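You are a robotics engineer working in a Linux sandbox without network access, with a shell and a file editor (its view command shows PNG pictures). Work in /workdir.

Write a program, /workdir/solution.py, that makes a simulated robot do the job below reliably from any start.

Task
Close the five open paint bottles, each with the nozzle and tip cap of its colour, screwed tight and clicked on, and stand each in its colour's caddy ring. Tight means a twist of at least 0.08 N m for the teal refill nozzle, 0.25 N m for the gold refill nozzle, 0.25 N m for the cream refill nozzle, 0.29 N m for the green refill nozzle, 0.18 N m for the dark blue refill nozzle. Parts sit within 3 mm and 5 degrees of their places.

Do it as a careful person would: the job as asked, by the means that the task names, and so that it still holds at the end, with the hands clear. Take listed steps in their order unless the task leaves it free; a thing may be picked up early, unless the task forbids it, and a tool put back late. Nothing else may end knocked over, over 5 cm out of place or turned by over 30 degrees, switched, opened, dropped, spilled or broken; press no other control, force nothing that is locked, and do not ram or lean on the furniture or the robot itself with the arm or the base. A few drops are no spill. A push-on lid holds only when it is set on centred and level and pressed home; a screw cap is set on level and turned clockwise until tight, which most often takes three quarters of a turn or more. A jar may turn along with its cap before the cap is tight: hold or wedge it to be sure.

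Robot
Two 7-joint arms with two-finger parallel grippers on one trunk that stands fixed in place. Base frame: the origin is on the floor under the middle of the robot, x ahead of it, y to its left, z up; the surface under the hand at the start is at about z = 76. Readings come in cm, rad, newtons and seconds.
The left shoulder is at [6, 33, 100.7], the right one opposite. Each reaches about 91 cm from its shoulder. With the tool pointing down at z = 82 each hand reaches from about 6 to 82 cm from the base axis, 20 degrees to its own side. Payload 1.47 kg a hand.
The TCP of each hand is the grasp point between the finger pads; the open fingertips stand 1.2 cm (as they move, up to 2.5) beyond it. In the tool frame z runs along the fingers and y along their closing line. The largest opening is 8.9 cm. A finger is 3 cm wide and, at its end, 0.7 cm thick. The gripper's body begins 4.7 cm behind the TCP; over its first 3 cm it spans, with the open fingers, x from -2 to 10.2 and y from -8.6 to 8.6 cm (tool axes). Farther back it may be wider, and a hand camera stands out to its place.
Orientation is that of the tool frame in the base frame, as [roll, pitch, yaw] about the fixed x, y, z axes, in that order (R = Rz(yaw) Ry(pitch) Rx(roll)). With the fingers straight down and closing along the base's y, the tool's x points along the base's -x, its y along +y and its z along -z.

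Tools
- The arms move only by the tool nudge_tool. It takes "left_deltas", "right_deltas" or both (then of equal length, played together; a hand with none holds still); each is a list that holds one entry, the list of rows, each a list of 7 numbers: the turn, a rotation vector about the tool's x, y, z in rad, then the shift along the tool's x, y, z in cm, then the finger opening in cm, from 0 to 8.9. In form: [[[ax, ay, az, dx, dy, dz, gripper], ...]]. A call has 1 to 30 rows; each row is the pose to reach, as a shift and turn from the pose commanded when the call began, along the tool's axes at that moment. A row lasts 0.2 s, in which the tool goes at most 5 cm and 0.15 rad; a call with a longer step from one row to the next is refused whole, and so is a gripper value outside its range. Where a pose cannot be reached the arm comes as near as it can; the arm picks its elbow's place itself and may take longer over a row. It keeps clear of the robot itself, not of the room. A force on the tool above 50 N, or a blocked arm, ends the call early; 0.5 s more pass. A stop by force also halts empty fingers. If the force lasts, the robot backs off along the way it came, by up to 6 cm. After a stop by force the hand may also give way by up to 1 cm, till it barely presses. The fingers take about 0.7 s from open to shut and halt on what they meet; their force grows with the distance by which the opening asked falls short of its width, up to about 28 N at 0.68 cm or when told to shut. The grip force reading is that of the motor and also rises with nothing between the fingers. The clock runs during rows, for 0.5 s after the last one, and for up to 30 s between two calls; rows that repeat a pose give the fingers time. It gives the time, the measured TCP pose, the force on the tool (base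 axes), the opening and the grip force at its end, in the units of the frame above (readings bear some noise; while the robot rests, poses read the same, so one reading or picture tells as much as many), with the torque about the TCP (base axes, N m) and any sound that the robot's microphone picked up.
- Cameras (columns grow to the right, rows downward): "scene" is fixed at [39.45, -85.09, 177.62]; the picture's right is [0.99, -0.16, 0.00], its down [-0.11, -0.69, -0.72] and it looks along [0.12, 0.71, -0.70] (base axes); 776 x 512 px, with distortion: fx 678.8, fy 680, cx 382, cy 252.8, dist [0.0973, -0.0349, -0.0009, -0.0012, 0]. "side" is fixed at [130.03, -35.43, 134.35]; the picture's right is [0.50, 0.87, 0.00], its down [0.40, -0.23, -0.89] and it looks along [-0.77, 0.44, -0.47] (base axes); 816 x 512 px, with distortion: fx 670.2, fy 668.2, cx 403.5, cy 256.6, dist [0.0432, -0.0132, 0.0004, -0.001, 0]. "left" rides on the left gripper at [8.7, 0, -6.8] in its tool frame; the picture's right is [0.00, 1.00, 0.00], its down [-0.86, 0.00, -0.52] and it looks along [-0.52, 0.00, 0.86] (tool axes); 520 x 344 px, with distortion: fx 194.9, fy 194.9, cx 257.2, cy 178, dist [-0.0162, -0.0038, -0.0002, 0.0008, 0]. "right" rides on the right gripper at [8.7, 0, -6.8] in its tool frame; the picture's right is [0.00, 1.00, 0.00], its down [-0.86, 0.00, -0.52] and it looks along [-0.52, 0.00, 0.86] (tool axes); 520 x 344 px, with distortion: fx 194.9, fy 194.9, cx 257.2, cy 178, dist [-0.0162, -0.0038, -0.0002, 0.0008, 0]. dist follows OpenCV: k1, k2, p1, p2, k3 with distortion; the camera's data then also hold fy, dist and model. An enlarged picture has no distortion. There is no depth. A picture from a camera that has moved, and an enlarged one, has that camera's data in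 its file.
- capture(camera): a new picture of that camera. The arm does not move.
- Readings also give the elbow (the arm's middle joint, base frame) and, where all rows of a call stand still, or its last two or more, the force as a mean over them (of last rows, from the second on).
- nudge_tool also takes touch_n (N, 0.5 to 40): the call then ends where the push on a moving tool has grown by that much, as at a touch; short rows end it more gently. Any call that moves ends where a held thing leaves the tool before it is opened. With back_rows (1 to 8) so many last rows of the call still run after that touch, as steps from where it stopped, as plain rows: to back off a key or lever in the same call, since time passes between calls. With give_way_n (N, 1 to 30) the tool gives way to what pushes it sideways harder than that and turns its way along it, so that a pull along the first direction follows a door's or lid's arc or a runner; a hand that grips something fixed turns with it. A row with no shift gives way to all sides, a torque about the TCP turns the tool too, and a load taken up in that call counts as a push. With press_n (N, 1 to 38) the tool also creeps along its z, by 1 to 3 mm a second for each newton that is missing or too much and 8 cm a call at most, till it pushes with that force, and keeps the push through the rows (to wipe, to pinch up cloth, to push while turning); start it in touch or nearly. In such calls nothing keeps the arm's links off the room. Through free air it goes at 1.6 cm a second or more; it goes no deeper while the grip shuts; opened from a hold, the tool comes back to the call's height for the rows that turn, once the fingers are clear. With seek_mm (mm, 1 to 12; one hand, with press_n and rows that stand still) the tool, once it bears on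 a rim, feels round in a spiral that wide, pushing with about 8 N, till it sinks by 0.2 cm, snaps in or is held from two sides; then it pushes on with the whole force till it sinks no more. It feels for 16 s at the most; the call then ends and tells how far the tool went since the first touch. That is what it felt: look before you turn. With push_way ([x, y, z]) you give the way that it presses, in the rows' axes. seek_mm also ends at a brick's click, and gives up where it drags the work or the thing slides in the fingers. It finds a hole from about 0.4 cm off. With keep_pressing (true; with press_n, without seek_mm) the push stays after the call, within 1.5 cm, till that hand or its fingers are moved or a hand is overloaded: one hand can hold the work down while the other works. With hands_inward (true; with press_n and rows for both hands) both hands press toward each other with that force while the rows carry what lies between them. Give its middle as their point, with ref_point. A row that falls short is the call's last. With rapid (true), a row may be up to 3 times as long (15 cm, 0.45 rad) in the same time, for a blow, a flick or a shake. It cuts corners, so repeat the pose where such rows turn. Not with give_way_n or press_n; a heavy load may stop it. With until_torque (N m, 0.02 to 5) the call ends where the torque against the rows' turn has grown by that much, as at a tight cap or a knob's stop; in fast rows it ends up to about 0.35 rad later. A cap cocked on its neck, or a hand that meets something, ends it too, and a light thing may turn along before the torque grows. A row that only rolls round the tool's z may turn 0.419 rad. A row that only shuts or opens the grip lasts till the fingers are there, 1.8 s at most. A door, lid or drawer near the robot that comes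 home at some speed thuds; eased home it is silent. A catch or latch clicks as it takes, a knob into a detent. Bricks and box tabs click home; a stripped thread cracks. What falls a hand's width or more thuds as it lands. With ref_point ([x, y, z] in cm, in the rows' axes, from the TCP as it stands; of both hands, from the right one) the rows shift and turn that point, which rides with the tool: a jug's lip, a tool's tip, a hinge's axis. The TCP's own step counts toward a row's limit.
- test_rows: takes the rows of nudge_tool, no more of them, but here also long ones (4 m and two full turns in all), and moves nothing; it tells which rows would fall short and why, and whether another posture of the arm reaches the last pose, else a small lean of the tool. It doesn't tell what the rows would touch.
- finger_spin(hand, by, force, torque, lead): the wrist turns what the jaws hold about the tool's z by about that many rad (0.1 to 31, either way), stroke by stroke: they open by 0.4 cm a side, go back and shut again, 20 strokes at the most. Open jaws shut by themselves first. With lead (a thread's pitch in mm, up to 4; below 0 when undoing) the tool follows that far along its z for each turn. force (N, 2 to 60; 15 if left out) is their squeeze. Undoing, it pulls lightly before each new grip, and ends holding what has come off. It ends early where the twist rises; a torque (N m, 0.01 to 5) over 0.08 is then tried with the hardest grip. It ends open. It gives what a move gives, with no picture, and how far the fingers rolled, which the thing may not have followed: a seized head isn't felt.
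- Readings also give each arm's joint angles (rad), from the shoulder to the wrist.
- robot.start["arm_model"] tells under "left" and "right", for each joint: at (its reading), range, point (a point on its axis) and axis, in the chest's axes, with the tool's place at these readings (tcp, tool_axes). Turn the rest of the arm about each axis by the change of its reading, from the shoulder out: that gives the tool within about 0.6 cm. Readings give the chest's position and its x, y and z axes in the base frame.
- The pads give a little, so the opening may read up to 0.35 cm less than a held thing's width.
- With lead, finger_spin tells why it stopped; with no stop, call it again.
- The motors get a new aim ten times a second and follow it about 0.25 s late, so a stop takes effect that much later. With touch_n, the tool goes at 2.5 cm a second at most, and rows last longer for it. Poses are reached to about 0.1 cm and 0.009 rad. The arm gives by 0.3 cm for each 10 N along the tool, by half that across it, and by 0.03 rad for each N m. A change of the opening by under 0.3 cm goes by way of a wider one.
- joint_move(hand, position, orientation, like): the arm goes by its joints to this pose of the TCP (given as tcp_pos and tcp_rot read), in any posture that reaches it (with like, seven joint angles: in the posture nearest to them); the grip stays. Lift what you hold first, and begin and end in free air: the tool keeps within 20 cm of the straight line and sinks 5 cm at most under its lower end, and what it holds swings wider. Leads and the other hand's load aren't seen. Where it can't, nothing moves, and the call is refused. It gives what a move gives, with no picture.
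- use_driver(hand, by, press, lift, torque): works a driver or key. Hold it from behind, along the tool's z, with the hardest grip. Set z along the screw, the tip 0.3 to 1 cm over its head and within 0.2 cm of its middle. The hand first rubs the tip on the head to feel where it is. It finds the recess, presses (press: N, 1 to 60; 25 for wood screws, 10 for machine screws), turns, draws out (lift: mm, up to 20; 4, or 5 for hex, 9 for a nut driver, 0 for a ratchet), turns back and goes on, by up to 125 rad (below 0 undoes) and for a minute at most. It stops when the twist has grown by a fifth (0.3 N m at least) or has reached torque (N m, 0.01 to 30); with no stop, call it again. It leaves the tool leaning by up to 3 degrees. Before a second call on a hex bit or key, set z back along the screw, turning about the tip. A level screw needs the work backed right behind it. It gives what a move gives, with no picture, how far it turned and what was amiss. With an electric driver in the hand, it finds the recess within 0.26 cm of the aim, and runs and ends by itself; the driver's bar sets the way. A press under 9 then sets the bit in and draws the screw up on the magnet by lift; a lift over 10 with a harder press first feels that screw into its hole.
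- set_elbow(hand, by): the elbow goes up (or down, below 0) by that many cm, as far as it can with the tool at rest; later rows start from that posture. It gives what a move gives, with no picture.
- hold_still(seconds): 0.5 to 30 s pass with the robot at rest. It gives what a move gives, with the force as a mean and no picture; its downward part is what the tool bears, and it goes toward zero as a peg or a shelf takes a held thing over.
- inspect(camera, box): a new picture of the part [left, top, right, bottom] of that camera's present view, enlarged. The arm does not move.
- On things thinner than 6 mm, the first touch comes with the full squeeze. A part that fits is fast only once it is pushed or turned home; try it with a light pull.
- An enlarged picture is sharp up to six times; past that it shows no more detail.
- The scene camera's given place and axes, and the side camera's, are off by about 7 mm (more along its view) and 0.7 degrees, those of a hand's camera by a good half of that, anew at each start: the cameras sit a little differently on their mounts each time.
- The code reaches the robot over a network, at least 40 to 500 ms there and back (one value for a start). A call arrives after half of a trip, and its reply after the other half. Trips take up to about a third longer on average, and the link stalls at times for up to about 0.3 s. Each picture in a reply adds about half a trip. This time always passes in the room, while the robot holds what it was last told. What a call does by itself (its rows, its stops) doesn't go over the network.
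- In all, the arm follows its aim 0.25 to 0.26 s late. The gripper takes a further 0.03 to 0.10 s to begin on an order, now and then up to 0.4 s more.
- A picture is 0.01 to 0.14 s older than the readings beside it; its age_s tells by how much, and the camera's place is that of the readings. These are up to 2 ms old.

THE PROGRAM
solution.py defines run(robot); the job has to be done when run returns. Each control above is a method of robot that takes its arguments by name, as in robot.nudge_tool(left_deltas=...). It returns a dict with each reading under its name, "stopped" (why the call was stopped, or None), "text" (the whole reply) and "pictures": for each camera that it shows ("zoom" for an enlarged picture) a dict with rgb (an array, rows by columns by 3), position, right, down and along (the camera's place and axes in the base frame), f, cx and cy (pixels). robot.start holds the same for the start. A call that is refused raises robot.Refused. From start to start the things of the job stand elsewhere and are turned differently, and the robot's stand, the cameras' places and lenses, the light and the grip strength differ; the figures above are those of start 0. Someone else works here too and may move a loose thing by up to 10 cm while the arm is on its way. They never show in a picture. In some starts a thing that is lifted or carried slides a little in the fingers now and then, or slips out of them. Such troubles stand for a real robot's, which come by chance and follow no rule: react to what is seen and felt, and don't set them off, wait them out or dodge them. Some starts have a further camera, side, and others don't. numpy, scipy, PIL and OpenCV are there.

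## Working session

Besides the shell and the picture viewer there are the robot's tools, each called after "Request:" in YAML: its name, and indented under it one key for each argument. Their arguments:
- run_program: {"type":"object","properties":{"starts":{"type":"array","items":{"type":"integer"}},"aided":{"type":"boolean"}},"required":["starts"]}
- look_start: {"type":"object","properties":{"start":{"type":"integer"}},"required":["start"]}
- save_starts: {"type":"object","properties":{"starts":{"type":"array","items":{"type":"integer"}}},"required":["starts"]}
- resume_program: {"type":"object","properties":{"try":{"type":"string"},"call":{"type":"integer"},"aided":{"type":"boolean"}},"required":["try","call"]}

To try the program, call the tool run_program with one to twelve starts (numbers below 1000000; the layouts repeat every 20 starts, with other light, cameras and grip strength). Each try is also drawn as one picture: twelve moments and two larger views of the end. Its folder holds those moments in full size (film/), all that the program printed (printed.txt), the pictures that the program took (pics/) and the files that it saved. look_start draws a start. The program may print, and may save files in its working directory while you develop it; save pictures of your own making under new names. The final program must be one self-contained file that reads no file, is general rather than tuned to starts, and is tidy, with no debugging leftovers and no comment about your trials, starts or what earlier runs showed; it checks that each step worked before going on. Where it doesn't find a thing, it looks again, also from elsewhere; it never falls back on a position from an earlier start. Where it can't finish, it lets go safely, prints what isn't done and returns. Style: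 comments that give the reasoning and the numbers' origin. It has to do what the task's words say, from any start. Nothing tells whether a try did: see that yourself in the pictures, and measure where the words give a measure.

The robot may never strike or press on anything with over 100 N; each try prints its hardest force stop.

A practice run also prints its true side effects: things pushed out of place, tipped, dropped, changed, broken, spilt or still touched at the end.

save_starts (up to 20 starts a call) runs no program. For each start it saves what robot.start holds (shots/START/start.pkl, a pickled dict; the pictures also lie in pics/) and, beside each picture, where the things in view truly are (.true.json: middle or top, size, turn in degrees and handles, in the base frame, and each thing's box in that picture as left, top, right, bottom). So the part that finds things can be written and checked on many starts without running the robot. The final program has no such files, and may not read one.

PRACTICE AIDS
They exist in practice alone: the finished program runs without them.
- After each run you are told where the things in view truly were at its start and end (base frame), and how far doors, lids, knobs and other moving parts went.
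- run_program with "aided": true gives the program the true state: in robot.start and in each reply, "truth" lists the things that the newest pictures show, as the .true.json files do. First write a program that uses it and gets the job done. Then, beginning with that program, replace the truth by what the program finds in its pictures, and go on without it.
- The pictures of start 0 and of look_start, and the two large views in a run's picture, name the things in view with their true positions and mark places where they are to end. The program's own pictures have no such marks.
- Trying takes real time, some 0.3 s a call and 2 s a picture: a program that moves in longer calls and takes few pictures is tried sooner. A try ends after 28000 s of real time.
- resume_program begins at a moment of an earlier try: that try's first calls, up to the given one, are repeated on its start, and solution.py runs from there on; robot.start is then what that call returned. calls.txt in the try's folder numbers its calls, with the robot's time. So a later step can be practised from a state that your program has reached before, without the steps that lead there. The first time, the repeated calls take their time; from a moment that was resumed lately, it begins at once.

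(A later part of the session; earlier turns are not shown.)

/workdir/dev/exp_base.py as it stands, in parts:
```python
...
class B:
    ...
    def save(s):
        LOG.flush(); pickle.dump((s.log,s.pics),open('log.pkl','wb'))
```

Request:
run_program:
  starts: [700,701,702,703,704,705,706,707,708,709,710,711]

```text
start 700: the program ran to its end; ended at 1566 s after 769 calls; force stops 0; side effects: none; picture: runs/023_start700/film.png
truly, at the start (base frame, cm): bottle caddy middle [69.4, 15.6, 79.0], turned 105.0 degrees; teal refill bottle middle [56.0, 22.1, 82.9], turned -92.0 degrees; gold refill bottle middle [64.5, 53.0, 82.9], turned -89.0 degrees; cream refill bottle middle [72.3, 37.0, 82.9], turned 41.0 degrees; green refill bottle middle [44.6, 27.9, 82.9], turned 81.0 degrees; dark blue refill bottle middle [43.5, 38.3, 82.9], turned -29.0 degrees; teal refill nozzle middle [42.0, 0.9, 78.9], turned -135.0 degrees; teal tip cap middle [46.2, -27.2, 77.1], turned 78.0 degrees; gold refill nozzle middle [65.9, -17.1, 78.9], turned -105.0 degrees; gold tip cap middle [53.9, -13.6, 77.9], turned 42.0 degrees; cream refill nozzle middle [72.1, -13.1, 78.9], turned -113.0 degrees; cream tip cap middle [42.8, -24.3, 77.1], turned 93.0 degrees; green refill nozzle middle [56.1, -18.0, 78.9], turned -137.0 degrees; green tip cap middle [48.1, 21.7, 77.9], turned -177.0 degrees; dark blue refill nozzle middle [58.7, 13.7, 78.9], turned 145.0 degrees; dark blue tip cap middle [47.0, 1.2, 78.7], turned -12.0 degrees
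truly, at the end (base frame, cm): bottle caddy middle [69.5, 15.6, 79.0], turned 105.0 degrees; teal refill bottle middle [72.6, 4.0, 84.1], turned -162.0 degrees; gold refill bottle middle [71.0, 9.7, 84.1], turned -40.0 degrees; cream refill bottle middle [69.5, 15.6, 84.1], turned 26.0 degrees; green refill bottle middle [67.9, 21.4, 84.1], turned 128.0 degrees; dark blue refill bottle middle [66.4, 27.2, 84.1], turned 13.0 degrees; teal refill nozzle middle [72.6, 4.0, 91.2], turned -13.0 degrees; teal tip cap middle [72.6, 4.0, 92.8], turned 98.0 degrees; gold refill nozzle middle [71.0, 9.7, 91.2], turned 156.0 degrees; gold tip cap middle [71.0, 9.7, 92.8], turned 107.0 degrees; cream refill nozzle middle [69.5, 15.6, 91.2], turned 88.0 degrees; cream tip cap middle [69.5, 15.6, 92.8], turned 154.0 degrees; green refill nozzle middle [67.9, 21.4, 91.2], turned -127.0 degrees; green tip cap middle [67.9, 21.4, 92.8], turned -127.0 degrees; dark blue refill nozzle middle [66.4, 27.2, 91.2], turned 42.0 degrees; dark blue tip cap middle [66.4, 27.2, 92.8], turned 90.0 degrees
All five bottles are closed and in their rings.

start 701: the program ran to its end; ended at 1790 s after 847 calls; force stops 0; side effects: none; picture: runs/023_start701/film.png
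truly, at the start (base frame, cm): bottle caddy middle [63.0, 5.0, 79.0], turned -90.0 degrees; teal refill bottle middle [52.0, 16.6, 82.9], turned 17.0 degrees; gold refill bottle middle [65.0, 49.2, 78.2], turned 167.0 degrees; cream refill bottle middle [69.4, 35.9, 82.9], turned -94.0 degrees; green refill bottle middle [38.1, 16.9, 82.9], turned 77.0 degrees; dark blue refill bottle middle [46.8, 30.8, 82.9], turned 154.0 degrees; teal refill nozzle middle [51.0, -14.6, 78.9], turned -170.0 degrees; teal tip cap middle [54.0, -2.8, 77.9], turned 161.0 degrees; gold refill nozzle middle [71.8, 7.2, 78.1], turned 86.0 degrees; gold tip cap middle [38.2, 1.9, 77.9], turned -41.0 degrees; cream refill nozzle middle [59.3, -27.1, 78.9], turned -36.0 degrees; cream tip cap middle [43.7, -17.7, 78.7], turned 18.0 degrees; green refill nozzle middle [55.3, -9.4, 78.9], turned -4.0 degrees; green tip cap middle [34.7, -8.8, 77.1], turned -9.0 degrees; dark blue refill nozzle middle [51.0, -24.8, 78.9], turned -121.0 degrees; dark blue tip cap middle [48.4, -9.5, 77.9], turned -171.0 degrees
truly, at the end (base frame, cm): bottle caddy middle [63.0, 5.0, 79.0], turned -90.0 degrees; teal refill bottle middle [63.0, 17.0, 84.1], turned -5.0 degrees; gold refill bottle middle [63.0, 11.0, 84.1], turned 40.0 degrees; cream refill bottle middle [63.0, 5.0, 84.1], turned -63.0 degrees; green refill bottle middle [63.0, -1.0, 84.1], turned 46.0 degrees; dark blue refill bottle middle [63.1, -7.0, 84.1], turned 161.0 degrees; teal refill nozzle middle [63.0, 17.0, 91.2], turned 122.0 degrees; teal tip cap middle [63.0, 17.0, 92.8], turned 166.0 degrees; gold refill nozzle middle [63.0, 11.0, 91.2], turned -141.0 degrees; gold tip cap middle [63.0, 11.0, 92.8], turned -4.0 degrees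; cream refill nozzle middle [63.0, 5.0, 91.2], turned -133.0 degrees; cream tip cap middle [63.0, 5.0, 92.8], turned 170.0 degrees; green refill nozzle middle [63.0, -1.0, 91.2], turned 170.0 degrees; green tip cap middle [63.0, -1.0, 92.8], turned -40.0 degrees; dark blue refill nozzle middle [63.1, -7.0, 91.2], turned -119.0 degrees; dark blue tip cap middle [63.1, -7.0, 92.8], turned -76.0 degrees
All five bottles are closed and in their rings.

start 702: the program ran to its end; ended at 1608 s after 812 calls; force stops 0; side effects: none; picture: runs/023_start702/film.png
truly, at the start (base frame, cm): bottle caddy middle [66.5, 11.0, 79.0], turned 99.0 degrees; teal refill bottle middle [40.7, 18.2, 82.9], turned -76.0 degrees; gold refill bottle middle [69.9, 47.2, 82.9], turned -82.0 degrees; cream refill bottle middle [62.9, 48.5, 82.9], turned 131.0 degrees; green refill bottle middle [54.8, 19.3, 82.9], turned -139.0 degrees; dark blue refill bottle middle [48.0, 58.4, 78.2], turned 177.0 degrees; teal refill nozzle middle [47.0, -36.4, 78.1], turned 76.0 degrees; teal tip cap middle [41.0, -10.0, 77.9], turned 73.0 degrees; gold refill nozzle middle [75.7, -15.8, 76.9], turned -139.0 degrees; gold tip cap middle [50.3, -14.1, 77.9], turned 7.0 degrees; cream refill nozzle middle [63.4, -14.7, 78.9], turned -92.0 degrees; cream tip cap middle [49.7, -32.1, 77.1], turned -127.0 degrees; green refill nozzle middle [48.5, 4.0, 78.9], turned 114.0 degrees; green tip cap middle [46.7, -31.6, 77.1], turned -148.0 degrees; dark blue refill nozzle middle [56.7, -29.9, 78.1], turned -79.0 degrees; dark blue tip cap middle [51.6, -8.6, 77.9], turned 148.0 degrees
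truly, at the end (base frame, cm): bottle caddy middle [66.5, 11.0, 79.0], turned 99.0 degrees; teal refill bottle middle [68.3, -0.8, 84.1], turned -113.0 degrees; gold refill bottle middle [67.3, 5.0, 84.1], turned -135.0 degrees; cream refill bottle middle [66.5, 11.0, 84.1], turned 48.0 degrees; green refill bottle middle [65.6, 16.9, 84.1], turned -166.0 degrees; dark blue refill bottle middle [64.7, 22.8, 84.1], turned 57.0 degrees; teal refill nozzle middle [68.3, -0.8, 91.2], turned 39.0 degrees; teal tip cap middle [68.3, -0.8, 92.8], turned -10.0 degrees; gold refill nozzle middle [67.3, 5.0, 91.2], turned -94.0 degrees; gold tip cap middle [67.3, 5.0, 92.8], turned 33.0 degrees; cream refill nozzle middle [66.5, 11.0, 91.2], turned 97.0 degrees; cream tip cap middle [66.5, 11.0, 92.8], turned -134.0 degrees; green refill nozzle middle [65.6, 16.9, 91.2], turned -71.0 degrees; green tip cap middle [65.6, 16.9, 92.8], turned 111.0 degrees; dark blue refill nozzle middle [64.7, 22.8, 91.2], turned 155.0 degrees; dark blue tip cap middle [64.7, 22.8, 92.8], turned -177.0 degrees
gold: there is no way to carry the gold nozzle on.
All five bottles are closed and in their rings.

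start 703: the program ran to its end; ended at 1707 s after 915 calls; force stops 0; side effects: none; picture: runs/023_start703/film.png
truly, at the start (base frame, cm): bottle caddy middle [68.6, 10.9, 79.0], turned -92.0 degrees; teal refill bottle middle [59.6, 17.6, 82.9], turned 154.0 degrees; gold refill bottle middle [72.3, 44.5, 82.9], turned 111.0 degrees; cream refill bottle middle [66.0, 33.0, 82.9], turned 152.0 degrees; green refill bottle middle [44.3, 14.4, 82.9], turned 10.0 degrees; dark blue refill bottle middle [54.2, 26.7, 82.9], turned 142.0 degrees; teal refill nozzle middle [55.6, -3.9, 78.9], turned -143.0 degrees; teal tip cap middle [56.5, -15.0, 77.9], turned 105.0 degrees; gold refill nozzle middle [73.1, -16.9, 78.9], turned -103.0 degrees; gold tip cap middle [53.7, 5.3, 77.9], turned 93.0 degrees; cream refill nozzle middle [81.3, 3.5, 76.9], turned -111.0 degrees; cream tip cap middle [56.9, -23.0, 77.9], turned -130.0 degrees; green refill nozzle middle [44.2, -0.7, 78.9], turned -8.0 degrees; green tip cap middle [56.8, 5.2, 77.9], turned 19.0 degrees; dark blue refill nozzle middle [40.0, -15.4, 78.1], turned -160.0 degrees; dark blue tip cap middle [47.9, -17.9, 78.7], turned 89.0 degrees
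truly, at the end (base frame, cm): bottle caddy middle [67.0, 3.0, 79.0], turned -92.0 degrees; teal refill bottle middle [67.5, 15.0, 84.1], turned 143.0 degrees; gold refill bottle middle [67.2, 9.0, 84.1], turned -143.0 degrees; cream refill bottle middle [67.1, 3.0, 84.1], turned 177.0 degrees; green refill bottle middle [66.9, -3.1, 84.1], turned -36.0 degrees; dark blue refill bottle middle [66.7, -9.1, 84.1], turned 145.0 degrees; teal refill nozzle middle [67.5, 15.0, 91.2], turned 56.0 degrees; teal tip cap middle [67.5, 15.0, 92.8], turned -131.0 degrees; gold refill nozzle middle [67.2, 9.0, 91.2], turned -83.0 degrees; gold tip cap middle [67.2, 9.0, 92.8], turned 169.0 degrees; cream refill nozzle middle [67.1, 3.0, 91.2], turned 171.0 degrees; cream tip cap middle [67.1, 3.0, 92.8], turned 14.0 degrees; green refill nozzle middle [66.9, -3.1, 91.2], turned 155.0 degrees; green tip cap middle [66.9, -3.1, 92.8], turned -12.0 degrees; dark blue refill nozzle middle [66.7, -9.1, 91.2], turned 23.0 degrees; dark blue tip cap middle [66.7, -9.1, 92.8], turned 93.0 degrees
While clearing up, the cream nozzle is not where it should be.
green: the green ring is not where it should be.
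All five bottles are closed and in their rings.

start 704: the program ran to its end; ended at 1665 s after 819 calls; force stops 0; side effects: none; picture: runs/023_start704/film.png
truly, at the start (base frame, cm): bottle caddy middle [73.0, 15.0, 79.0], turned -90.0 degrees; teal refill bottle middle [61.4, 47.0, 82.9], turned 157.0 degrees; gold refill bottle middle [76.8, 44.3, 82.9], turned 105.0 degrees; cream refill bottle middle [82.1, 26.6, 82.6], turned -78.0 degrees; green refill bottle middle [68.2, 47.3, 82.9], turned 9.0 degrees; dark blue refill bottle middle [64.8, 22.7, 82.9], turned -146.0 degrees; teal refill nozzle middle [62.5, 2.0, 78.9], turned 109.0 degrees; teal tip cap middle [50.4, -6.3, 77.9], turned 51.0 degrees; gold refill nozzle middle [68.3, -25.4, 78.1], turned 99.0 degrees; gold tip cap middle [64.7, 16.2, 77.9], turned -174.0 degrees; cream refill nozzle middle [77.3, -18.9, 78.9], turned -114.0 degrees; cream tip cap middle [52.5, 13.5, 77.9], turned -3.0 degrees; green refill nozzle middle [61.5, 10.6, 78.9], turned 155.0 degrees; green tip cap middle [55.4, -25.1, 77.1], turned 81.0 degrees; dark blue refill nozzle middle [47.5, 10.5, 78.9], turned -129.0 degrees; dark blue tip cap middle [48.9, 4.3, 77.9], turned 4.0 degrees
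truly, at the end (base frame, cm): bottle caddy middle [73.0, 15.0, 79.0], turned -90.0 degrees; teal refill bottle middle [73.0, 27.0, 84.1], turned 177.0 degrees; gold refill bottle middle [73.1, 21.0, 84.1], turned 111.0 degrees; cream refill bottle middle [73.0, 15.0, 84.1], turned 60.0 degrees; green refill bottle middle [73.1, 9.0, 84.1], turned 41.0 degrees; dark blue refill bottle middle [73.0, 2.9, 84.1], turned 170.0 degrees; teal refill nozzle middle [73.0, 27.0, 91.2], turned -7.0 degrees; teal tip cap middle [73.0, 27.0, 92.8], turned 58.0 degrees; gold refill nozzle middle [73.1, 21.0, 91.2], turned -3.0 degrees; gold tip cap middle [73.1, 21.0, 92.8], turned -153.0 degrees; cream refill nozzle middle [73.0, 15.0, 91.2], turned 175.0 degrees; cream tip cap middle [73.0, 15.0, 92.8], turned 73.0 degrees; green refill nozzle middle [73.1, 9.0, 91.2], turned 61.0 degrees; green tip cap middle [73.1, 9.0, 92.8], turned -97.0 degrees; dark blue refill nozzle middle [73.0, 2.9, 91.2], turned 39.0 degrees; dark blue tip cap middle [73.0, 2.9, 92.8], turned -11.0 degrees
All five bottles are closed and in their rings.

start 705: the program ran to its end; ended at 1606 s after 795 calls; force stops 0; side effects: none; picture: runs/023_start705/film.png
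truly, at the start (base frame, cm): bottle caddy middle [62.2, 6.1, 79.0], turned -90.0 degrees; teal refill bottle middle [46.8, 12.0, 82.9], turned -95.0 degrees; gold refill bottle middle [68.1, 39.8, 82.9], turned -80.0 degrees; cream refill bottle middle [66.1, 31.4, 82.9], turned -122.0 degrees; green refill bottle middle [55.8, 41.4, 82.9], turned 103.0 degrees; dark blue refill bottle middle [37.7, 5.8, 82.9], turned 56.0 degrees; teal refill nozzle middle [48.1, -12.0, 78.9], turned -161.0 degrees; teal tip cap middle [41.1, -1.8, 77.9], turned 44.0 degrees; gold refill nozzle middle [66.2, -30.9, 78.9], turned 108.0 degrees; gold tip cap middle [54.8, -24.8, 77.9], turned -157.0 degrees; cream refill nozzle middle [61.5, -13.8, 78.9], turned 26.0 degrees; cream tip cap middle [44.5, -18.3, 78.7], turned -8.0 degrees; green refill nozzle middle [55.8, -1.1, 78.9], turned -7.0 degrees; green tip cap middle [45.0, 0.7, 77.9], turned 118.0 degrees; dark blue refill nozzle middle [51.5, -39.5, 78.1], turned -73.0 degrees; dark blue tip cap middle [39.8, 13.4, 77.9], turned -155.0 degrees
truly, at the end (base frame, cm): bottle caddy middle [62.2, 6.1, 79.0], turned -90.0 degrees; teal refill bottle middle [62.2, 18.1, 84.1], turned -58.0 degrees; gold refill bottle middle [62.2, 12.1, 84.1], turned -134.0 degrees; cream refill bottle middle [62.2, 6.1, 84.1], turned -180.0 degrees; green refill bottle middle [62.2, 0.2, 84.1], turned 32.0 degrees; dark blue refill bottle middle [62.2, -5.7, 84.1], turned 47.0 degrees; teal refill nozzle middle [62.2, 18.1, 91.2], turned 84.0 degrees; teal tip cap middle [62.2, 18.1, 92.8], turned 94.0 degrees; gold refill nozzle middle [62.2, 12.1, 91.2], turned -55.0 degrees; gold tip cap middle [62.2, 12.1, 92.8], turned -166.0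 degrees; cream refill nozzle middle [62.2, 6.1, 91.2], turned -113.0 degrees; cream tip cap middle [62.2, 6.1, 92.8], turned -65.0 degrees; green refill nozzle middle [62.2, 0.2, 91.2], turned 174.0 degrees; green tip cap middle [62.2, 0.2, 92.8], turned 77.0 degrees; dark blue refill nozzle middle [62.2, -5.7, 91.2], turned 120.0 degrees; dark blue tip cap middle [62.2, -5.7, 92.8], turned 163.0 degrees
All five bottles are closed and in their rings.

start 706: the program ran to its end; ended at 1549 s after 763 calls; force stops 0; side effects: none; picture: runs/023_start706/film.png
truly, at the start (base frame, cm): bottle caddy middle [67.3, -4.0, 79.0], turned -89.0 degrees; teal refill bottle middle [58.2, 6.9, 82.9], turned -48.0 degrees; gold refill bottle middle [65.6, 23.0, 82.9], turned -148.0 degrees; cream refill bottle middle [73.3, 28.9, 82.9], turned -22.0 degrees; green refill bottle middle [48.0, 39.8, 78.2], turned 18.0 degrees; dark blue refill bottle middle [44.9, 10.6, 82.9], turned 171.0 degrees; teal refill nozzle middle [54.1, -41.2, 78.9], turned -125.0 degrees; teal tip cap middle [51.7, -6.1, 77.9], turned 10.0 degrees; gold refill nozzle middle [64.7, -28.9, 78.9], turned -36.0 degrees; gold tip cap middle [56.7, -19.3, 77.9], turned 58.0 degrees; cream refill nozzle middle [63.0, -40.2, 78.9], turned -71.0 degrees; cream tip cap middle [44.2, -15.4, 77.9], turned 142.0 degrees; green refill nozzle middle [57.4, -1.1, 78.9], turned 166.0 degrees; green tip cap middle [56.5, -10.3, 77.9], turned 157.0 degrees; dark blue refill nozzle middle [44.5, -4.9, 78.9], turned -17.0 degrees; dark blue tip cap middle [44.7, -31.9, 77.9], turned 86.0 degrees
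truly, at the end (base frame, cm): bottle caddy middle [67.3, -4.0, 79.0], turned -89.0 degrees; teal refill bottle middle [67.1, 8.0, 84.1], turned -62.0 degrees; gold refill bottle middle [67.1, 1.9, 84.1], turned -170.0 degrees; cream refill bottle middle [67.3, -4.0, 84.1], turned -38.0 degrees; green refill bottle middle [67.5, -10.1, 84.1], turned 173.0 degrees; dark blue refill bottle middle [67.5, -16.1, 84.1], turned 136.0 degrees; teal refill nozzle middle [67.1, 8.0, 91.2], turned 133.0 degrees; teal tip cap middle [67.1, 8.0, 92.8], turned 24.0 degrees; gold refill nozzle middle [67.1, 1.9, 91.2], turned 80.0 degrees; gold tip cap middle [67.1, 1.9, 92.8], turned 112.0 degrees; cream refill nozzle middle [67.3, -4.0, 91.2], turned 82.0 degrees; cream tip cap middle [67.3, -4.0, 92.8], turned 38.0 degrees; green refill nozzle middle [67.5, -10.1, 91.2], turned -50.0 degrees; green tip cap middle [67.5, -10.1, 92.8], turned 96.0 degrees; dark blue refill nozzle middle [67.5, -16.1, 91.2], turned 120.0 degrees; dark blue tip cap middle [67.5, -16.1, 92.8], turned 95.0 degrees
All five bottles are closed and in their rings.

start 707: the program ran to its end; ended at 1421 s after 756 calls; force stops 0; side effects: none; picture: runs/023_start707/film.png
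truly, at the start (base frame, cm): bottle caddy middle [62.6, -6.2, 79.0], turned -88.0 degrees; teal refill bottle middle [40.4, 9.3, 82.9], turned 17.0 degrees; gold refill bottle middle [66.9, 29.5, 82.9], turned 24.0 degrees; cream refill bottle middle [66.0, 18.5, 82.9], turned -62.0 degrees; green refill bottle middle [50.2, 8.5, 82.9], turned -176.0 degrees; dark blue refill bottle middle [48.9, 40.5, 78.2], turned 2.0 degrees; teal refill nozzle middle [34.8, -15.6, 78.1], turned 26.0 degrees; teal tip cap middle [51.8, -20.3, 77.9], turned 24.0 degrees; gold refill nozzle middle [60.9, -33.3, 78.9], turned 28.0 degrees; gold tip cap middle [55.4, -8.2, 77.9], turned 167.0 degrees; cream refill nozzle middle [65.0, -43.7, 78.9], turned -31.0 degrees; cream tip cap middle [47.3, -20.6, 77.9], turned -53.0 degrees; green refill nozzle middle [37.9, -0.6, 78.9], turned 133.0 degrees; green tip cap middle [48.1, -40.0, 77.9], turned -95.0 degrees; dark blue refill nozzle middle [43.0, -13.0, 78.9], turned 142.0 degrees; dark blue tip cap middle [45.1, -6.4, 77.9], turned -150.0 degrees
truly, at the end (base frame, cm): bottle caddy middle [62.6, -6.2, 79.0], turned -88.0 degrees; teal refill bottle middle [62.2, 5.8, 84.1], turned -27.0 degrees; gold refill bottle middle [62.3, -0.1, 84.1], turned -27.0 degrees; cream refill bottle middle [62.5, -6.1, 84.1], turned -74.0 degrees; green refill bottle middle [62.7, -12.1, 84.1], turned 164.0 degrees; dark blue refill bottle middle [62.8, -18.1, 84.1], turned 113.0 degrees; teal refill nozzle middle [62.2, 5.8, 91.2], turned -153.0 degrees; teal tip cap middle [62.2, 5.8, 92.8], turned 10.0 degrees; gold refill nozzle middle [62.3, -0.1, 91.2], turned -138.0 degrees; gold tip cap middle [62.3, -0.1, 92.8], turned 161.0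 degrees; cream refill nozzle middle [62.5, -6.1, 91.2], turned -160.0 degrees; cream tip cap middle [62.5, -6.1, 92.8], turned -6.0 degrees; green refill nozzle middle [62.7, -12.1, 91.2], turned -45.0 degrees; green tip cap middle [62.7, -12.1, 92.8], turned -54.0 degrees; dark blue refill nozzle middle [62.8, -18.1, 91.2], turned -83.0 degrees; dark blue tip cap middle [62.8, -18.1, 92.8], turned -124.0 degrees
All five bottles are closed and in their rings.

start 708: the program ran to its end; ended at 1466 s after 757 calls; force stops 0; side effects: none; picture: runs/023_start708/film.png
truly, at the start (base frame, cm): bottle caddy middle [63.0, -5.0, 79.0], turned -90.0 degrees; teal refill bottle middle [51.7, 0.2, 82.9], turned 133.0 degrees; gold refill bottle middle [59.7, 31.4, 82.9], turned 69.0 degrees; cream refill bottle middle [67.4, 24.0, 82.9], turned -123.0 degrees; green refill bottle middle [46.1, 21.6, 82.9], turned -168.0 degrees; dark blue refill bottle middle [38.1, 16.1, 82.9], turned -73.0 degrees; teal refill nozzle middle [50.3, -9.3, 78.9], turned 38.0 degrees; teal tip cap middle [54.4, -8.3, 77.9], turned 84.0 degrees; gold refill nozzle middle [62.3, -48.9, 76.9], turned -9.0 degrees; gold tip cap middle [34.8, -20.3, 77.1], turned -96.0 degrees; cream refill nozzle middle [65.7, -29.8, 78.9], turned -57.0 degrees; cream tip cap middle [43.1, -13.4, 77.9], turned 158.0 degrees; green refill nozzle middle [54.6, -21.8, 78.9], turned -87.0 degrees; green tip cap middle [54.7, -43.7, 77.1], turned 156.0 degrees; dark blue refill nozzle middle [35.7, -11.5, 78.1], turned 155.0 degrees; dark blue tip cap middle [56.6, -37.2, 77.9], turned 0.0 degrees
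truly, at the end (base frame, cm): bottle caddy middle [63.0, -5.0, 79.0], turned -90.0 degrees; teal refill bottle middle [63.0, 6.9, 84.1], turned 149.0 degrees; gold refill bottle middle [62.9, 1.0, 84.1], turned 10.0 degrees; cream refill bottle middle [63.1, -5.1, 84.1], turned -99.0 degrees; green refill bottle middle [63.1, -10.9, 84.1], turned -74.0 degrees; dark blue refill bottle middle [62.9, -16.9, 84.1], turned -125.0 degrees; teal refill nozzle middle [63.0, 6.9, 91.2], turned -113.0 degrees; teal tip cap middle [63.0, 6.9, 92.8], turned 114.0 degrees; gold refill nozzle middle [62.9, 1.0, 91.2], turned 63.0 degrees; gold tip cap middle [62.9, 1.0, 92.8], turned -50.0 degrees; cream refill nozzle middle [63.1, -5.1, 91.2], turned 154.0 degrees; cream tip cap middle [63.1, -5.1, 92.8], turned -133.0 degrees; green refill nozzle middle [63.1, -10.9, 91.2], turned -59.0 degrees; green tip cap middle [63.1, -10.9, 92.8], turned 25.0 degrees; dark blue refill nozzle middle [62.9, -16.9, 91.2], turned -118.0 degrees; dark blue tip cap middle [62.9, -16.9, 92.8], turned -10.0 degrees
All five bottles are closed and in their rings.

start 709: the program ran to its end; ended at 1605 s after 748 calls; force stops 0; side effects: none; picture: runs/023_start709/film.png
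truly, at the start (base frame, cm): bottle caddy middle [73.0, 5.0, 79.0], turned -90.0 degrees; teal refill bottle middle [51.8, 21.2, 82.9], turned 45.0 degrees; gold refill bottle middle [67.6, 40.3, 82.9], turned -139.0 degrees; cream refill bottle middle [75.5, 25.6, 82.9], turned 40.0 degrees; green refill bottle middle [57.2, 42.4, 82.9], turned 88.0 degrees; dark blue refill bottle middle [61.9, 5.5, 82.9], turned 53.0 degrees; teal refill nozzle middle [44.9, -4.6, 78.1], turned -29.0 degrees; teal tip cap middle [56.8, -6.3, 77.9], turned 76.0 degrees; gold refill nozzle middle [76.0, -14.6, 78.9], turned -162.0 degrees; gold tip cap middle [45.8, 5.6, 77.1], turned -104.0 degrees; cream refill nozzle middle [73.4, -19.7, 78.9], turned 127.0 degrees; cream tip cap middle [51.1, -13.4, 77.9], turned -21.0 degrees; green refill nozzle middle [62.9, -26.0, 78.9], turned 91.0 degrees; green tip cap middle [68.5, -26.6, 77.9], turned 85.0 degrees; dark blue refill nozzle middle [61.5, -17.4, 78.9], turned -5.0 degrees; dark blue tip cap middle [51.5, -35.6, 77.1], turned -41.0 degrees
truly, at the end (base frame, cm): bottle caddy middle [73.0, 5.0, 79.0], turned -90.0 degrees; teal refill bottle middle [73.0, 17.0, 84.1], turned -4.0 degrees; gold refill bottle middle [73.1, 11.0, 84.1], turned -128.0 degrees; cream refill bottle middle [73.0, 5.0, 84.1], turned -97.0 degrees; green refill bottle middle [73.1, -1.1, 84.1], turned 36.0 degrees; dark blue refill bottle middle [73.0, -7.0, 84.1], turned 40.0 degrees; teal refill nozzle middle [73.0, 17.0, 91.2], turned 147.0 degrees; teal tip cap middle [73.0, 17.0, 92.8], turned 58.0 degrees; gold refill nozzle middle [73.1, 11.0, 91.2], turned 132.0 degrees; gold tip cap middle [73.1, 11.0, 92.8], turned -20.0 degrees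; cream refill nozzle middle [73.0, 5.0, 91.2], turned -57.0 degrees; cream tip cap middle [73.0, 5.0, 92.8], turned -144.0 degrees; green refill nozzle middle [73.1, -1.1, 91.2], turned -112.0 degrees; green tip cap middle [73.1, -1.1, 92.8], turned 110.0 degrees; dark blue refill nozzle middle [73.0, -7.0, 91.2], turned 102.0 degrees; dark blue tip cap middle [73.0, -7.0, 92.8], turned 75.0 degrees
All five bottles are closed and in their rings.

start 710: the program ran to its end; ended at 1499 s after 772 calls; force stops 0; side effects: none; picture: runs/023_start710/film.png
truly, at the start (base frame, cm): bottle caddy middle [67.8, -9.3, 79.0], turned -85.0 degrees; teal refill bottle middle [58.1, 32.1, 82.9], turned -174.0 degrees; gold refill bottle middle [71.7, 22.7, 82.9], turned 26.0 degrees; cream refill bottle middle [70.7, 31.0, 82.9], turned 53.0 degrees; green refill bottle middle [46.2, 4.5, 82.9], turned 35.0 degrees; dark blue refill bottle middle [43.7, 25.9, 82.9], turned -141.0 degrees; teal refill nozzle middle [53.0, -8.5, 78.9], turned -172.0 degrees; teal tip cap middle [41.6, -32.0, 77.9], turned -19.0 degrees; gold refill nozzle middle [68.1, -43.2, 78.9], turned -7.0 degrees; gold tip cap middle [59.2, -39.5, 77.9], turned -2.0 degrees; cream refill nozzle middle [71.2, -37.4, 78.9], turned 9.0 degrees; cream tip cap middle [43.8, -29.5, 77.9], turned -173.0 degrees; green refill nozzle middle [57.4, -17.2, 78.9], turned -127.0 degrees; green tip cap middle [48.1, -14.6, 77.9], turned -47.0 degrees; dark blue refill nozzle middle [48.4, -4.0, 78.9], turned 118.0 degrees; dark blue tip cap middle [59.3, -44.7, 76.6], turned 179.0 degrees
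truly, at the end (base frame, cm): bottle caddy middle [67.8, -9.3, 79.0], turned -85.0 degrees; teal refill bottle middle [66.7, 2.7, 84.1], turned 112.0 degrees; gold refill bottle middle [67.2, -3.2, 84.1], turned 34.0 degrees; cream refill bottle middle [67.7, -9.3, 84.1], turned -8.0 degrees; green refill bottle middle [68.3, -15.2, 84.1], turned 10.0 degrees; dark blue refill bottle middle [68.9, -21.2, 84.1], turned 178.0 degrees; teal refill nozzle middle [66.7, 2.7, 91.2], turned -103.0 degrees; teal tip cap middle [66.7, 2.7, 92.8], turned 97.0 degrees; gold refill nozzle middle [67.2, -3.2, 91.2], turned 170.0 degrees; gold tip cap middle [67.2, -3.2, 92.8], turned 124.0 degrees; cream refill nozzle middle [67.7, -9.3, 91.2], turned -176.0 degrees; cream tip cap middle [67.7, -9.3, 92.8], turned -173.0 degrees; green refill nozzle middle [68.3, -15.2, 91.2], turned 52.0 degrees; green tip cap middle [68.3, -15.2, 92.8], turned -57.0 degrees; dark blue refill nozzle middle [68.9, -21.2, 91.2], turned -71.0 degrees; dark blue tip cap middle [68.9, -21.2, 92.8], turned -2.0 degrees
dark blue: the dark blue cap is the other way round.
All five bottles are closed and in their rings.

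start 711: the program ran to its end; ended at 1645 s after 850 calls; force stops 0; side effects: none; picture: runs/023_start711/film.png
truly, at the start (base frame, cm): bottle caddy middle [70.1, -2.6, 79.0], turned 86.0 degrees; teal refill bottle middle [44.4, 3.3, 82.9], turned 4.0 degrees; gold refill bottle middle [64.2, 36.6, 82.9], turned -48.0 degrees; cream refill bottle middle [73.8, 17.0, 82.9], turned 93.0 degrees; green refill bottle middle [62.9, 25.1, 82.9], turned 98.0 degrees; dark blue refill bottle middle [53.5, 6.2, 82.9], turned -84.0 degrees; teal refill nozzle middle [61.3, -5.6, 78.9], turned -74.0 degrees; teal tip cap middle [61.9, -11.0, 77.9], turned -10.0 degrees; gold refill nozzle middle [65.4, -37.7, 78.9], turned -4.0 degrees; gold tip cap middle [47.8, -39.7, 77.1], turned -35.0 degrees; cream refill nozzle middle [64.1, -31.3, 78.9], turned 89.0 degrees; cream tip cap middle [41.7, -38.9, 77.1], turned 67.0 degrees; green refill nozzle middle [61.0, -48.1, 78.1], turned 134.0 degrees; green tip cap middle [56.8, 12.0, 77.9], turned 120.0 degrees; dark blue refill nozzle middle [60.3, -42.9, 78.1], turned 164.0 degrees; dark blue tip cap middle [42.1, -4.2, 77.9], turned 123.0 degrees
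truly, at the end (base frame, cm): bottle caddy middle [70.1, -2.6, 79.0], turned 86.0 degrees; teal refill bottle middle [69.4, -14.6, 84.1], turned -44.0 degrees; gold refill bottle middle [69.7, -8.6, 84.1], turned -95.0 degrees; cream refill bottle middle [70.1, -2.5, 84.1], turned -66.0 degrees; green refill bottle middle [70.5, 3.4, 84.1], turned 47.0 degrees; dark blue refill bottle middle [71.0, 9.4, 84.1], turned -41.0 degrees; teal refill nozzle middle [69.4, -14.6, 91.2], turned 93.0 degrees; teal tip cap middle [69.4, -14.6, 92.8], turned 38.0 degrees; gold refill nozzle middle [69.7, -8.6, 91.2], turned -102.0 degrees; gold tip cap middle [69.7, -8.6, 92.8], turned 82.0 degrees; cream refill nozzle middle [70.1, -2.5, 91.2], turned -161.0 degrees; cream tip cap middle [70.1, -2.5, 92.8], turned -152.0 degrees; green refill nozzle middle [70.5, 3.4, 91.2], turned -91.0 degrees; green tip cap middle [70.5, 3.4, 92.8], turned 99.0 degrees; dark blue refill nozzle middle [71.0, 9.4, 91.2], turned 152.0 degrees; dark blue tip cap middle [71.0, 9.4, 92.8], turned -177.0 degrees
teal: the fingers did not close on the teal nozzle.
All five bottles are closed and in their rings.
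```

```bash
cd /workdir && wc -l solution.py && cmp solution.py dev/final_v3.py && echo same && ls runs | tail -15
```

```text
2452 solution.py
same
022_start651
022_start652
022_start654
023_start700
023_start701
023_start702
023_start703
023_start704
023_start705
023_start706
023_start707
023_start708
023_start709
023_start710
023_start711
```

View /workdir/runs/023_start703/film.png

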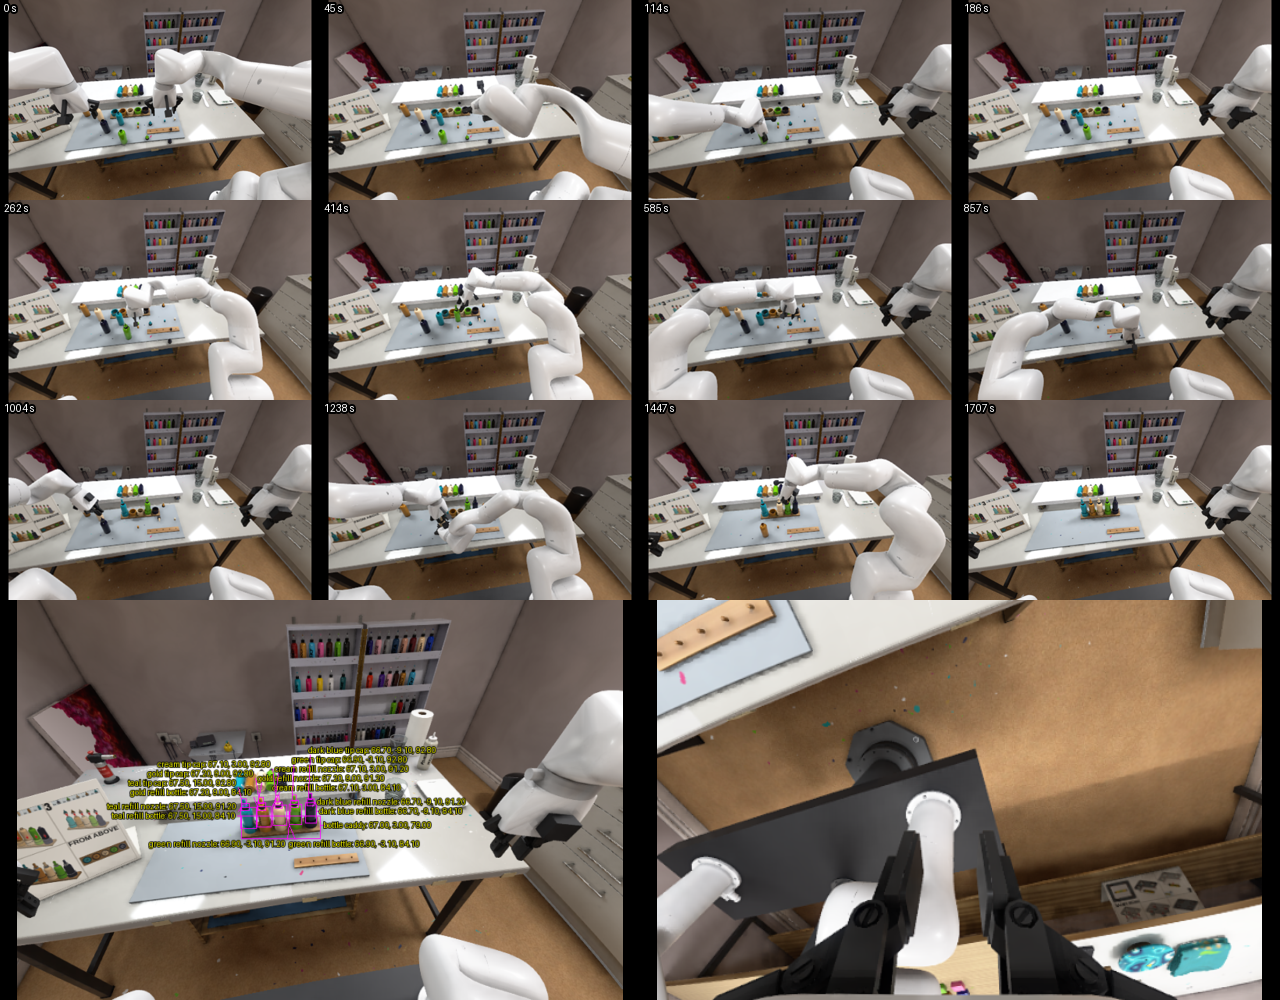

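```bash
cd /workdir/runs/023_start703 && ls && ls film && cat printed.txt && head -60 calls.txt | cut -c1-160 && ls pics | head -60
```

```text
calls.txt
film
film.png
pics
printed.txt
solution.py
00_0s.png
01_45s.png
02_114s.png
03_186s.png
04_262s.png
05_414s.png
06_585s.png
07_857s.png
08_1004s.png
09_1238s.png
10_1447s.png
11_1707s.png
While clearing up, the cream nozzle is not where it should be.
green: the green ring is not where it should be.
All five bottles are closed and in their rings.
1 3.2 s joint_move
2 6.6 s joint_move
3 7.8 s joint_move
4 7.9 s inspect
5 8.0 s inspect
6 9.9 s joint_move
7 10.0 s inspect
8 10.2 s inspect
9 10.3 s inspect
10 11.5 s nudge_tool
11 11.6 s inspect
12 13.0 s nudge_tool
13 13.2 s inspect
14 15.4 s joint_move
15 15.4 s inspect
16 15.6 s inspect
17 17.3 s joint_move
18 17.4 s inspect
19 17.5 s inspect
20 19.4 s joint_move
21 19.5 s inspect
22 19.6 s inspect
23 19.8 s inspect
24 21.0 s nudge_tool
25 21.1 s inspect
26 22.3 s nudge_tool
27 22.4 s inspect
28 25.7 s joint_move
29 25.7 s inspect
30 25.9 s inspect
31 28.9 s joint_move
32 31.9 s joint_move
33 32.0 s inspect
34 32.1 s inspect
35 33.8 s joint_move
36 33.9 s inspect
37 34.0 s inspect
38 34.2 s inspect
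39 35.4 s nudge_tool
40 35.5 s inspect
41 36.7 s nudge_tool
42 36.8 s inspect
43 40.2 s joint_move
44 41.5 s joint_move
45 41.5 s inspect
46 41.7 s inspect
47 43.8 s joint_move
48 43.9 s inspect
49 44.0 s inspect
50 44.1 s inspect
51 45.4 s nudge_tool
52 45.4 s inspect
53 46.7 s nudge_tool
54 46.8 s inspect
55 48.9 s joint_move
56 49.0 s inspect
57 49.1 s inspect
58 50.9 s joint_move
59 51.0 s inspect
60 51.1 s inspect
000_left.json
000_left.png
000_right.json
000_right.png
000_scene.json
000_scene.png
000_side.json
000_side.png
005_zoom.json
005_zoom.png
006_zoom.json
006_zoom.png
008_zoom.json
008_zoom.png
009_zoom.json
009_zoom.png
010_zoom.json
010_zoom.png
012_zoom.json
012_zoom.png
015_zoom.json
015_zoom.png
017_zoom.json
017_zoom.png
018_zoom.json
018_zoom.png
021_zoom.json
021_zoom.png
022_zoom.json
022_zoom.png
024_zoom.json
024_zoom.png
025_zoom.json
025_zoom.png
026_zoom.json
026_zoom.png
028_zoom.json
028_zoom.png
031_zoom.json
031_zoom.png
033_zoom.json
033_zoom.png
034_zoom.json
034_zoom.png
038_zoom.json
038_zoom.png
039_zoom.json
039_zoom.png
041_zoom.json
041_zoom.png
042_zoom.json
042_zoom.png
044_zoom.json
044_zoom.png
046_zoom.json
046_zoom.png
048_zoom.json
048_zoom.png
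052_zoom.json
052_zoom.png
```

```bash
cd /workdir/runs/023_start703 && python -c "
from PIL import Image, ImageDraw
import glob
fs=sorted(glob.glob('film/*.png'))[:6]
ims=[Image.open(f) for f in fs]
print(ims[0].size)
W,H=ims[0].size
box=(int(W*.12),int(H*.33),int(W*.68),int(H*.78))
w,h=box[2]-box[0],box[3]-box[1]
s=600/w
o=Image.new('RGB',(1200,int(h*s)*3))
for i,(f,im) in enumerate(zip(fs,ims)):
    c=im.crop(box).resize((600,int(h*s)),Image.LANCZOS)
    ImageDraw.Draw(c).text((4,4),f,fill=(255,255,0))
    o.paste(c,((i%2)*600,(i//2)*int(h*s)))
o.save('/tmp/a.png')
"
```

```text
(640, 400)
```

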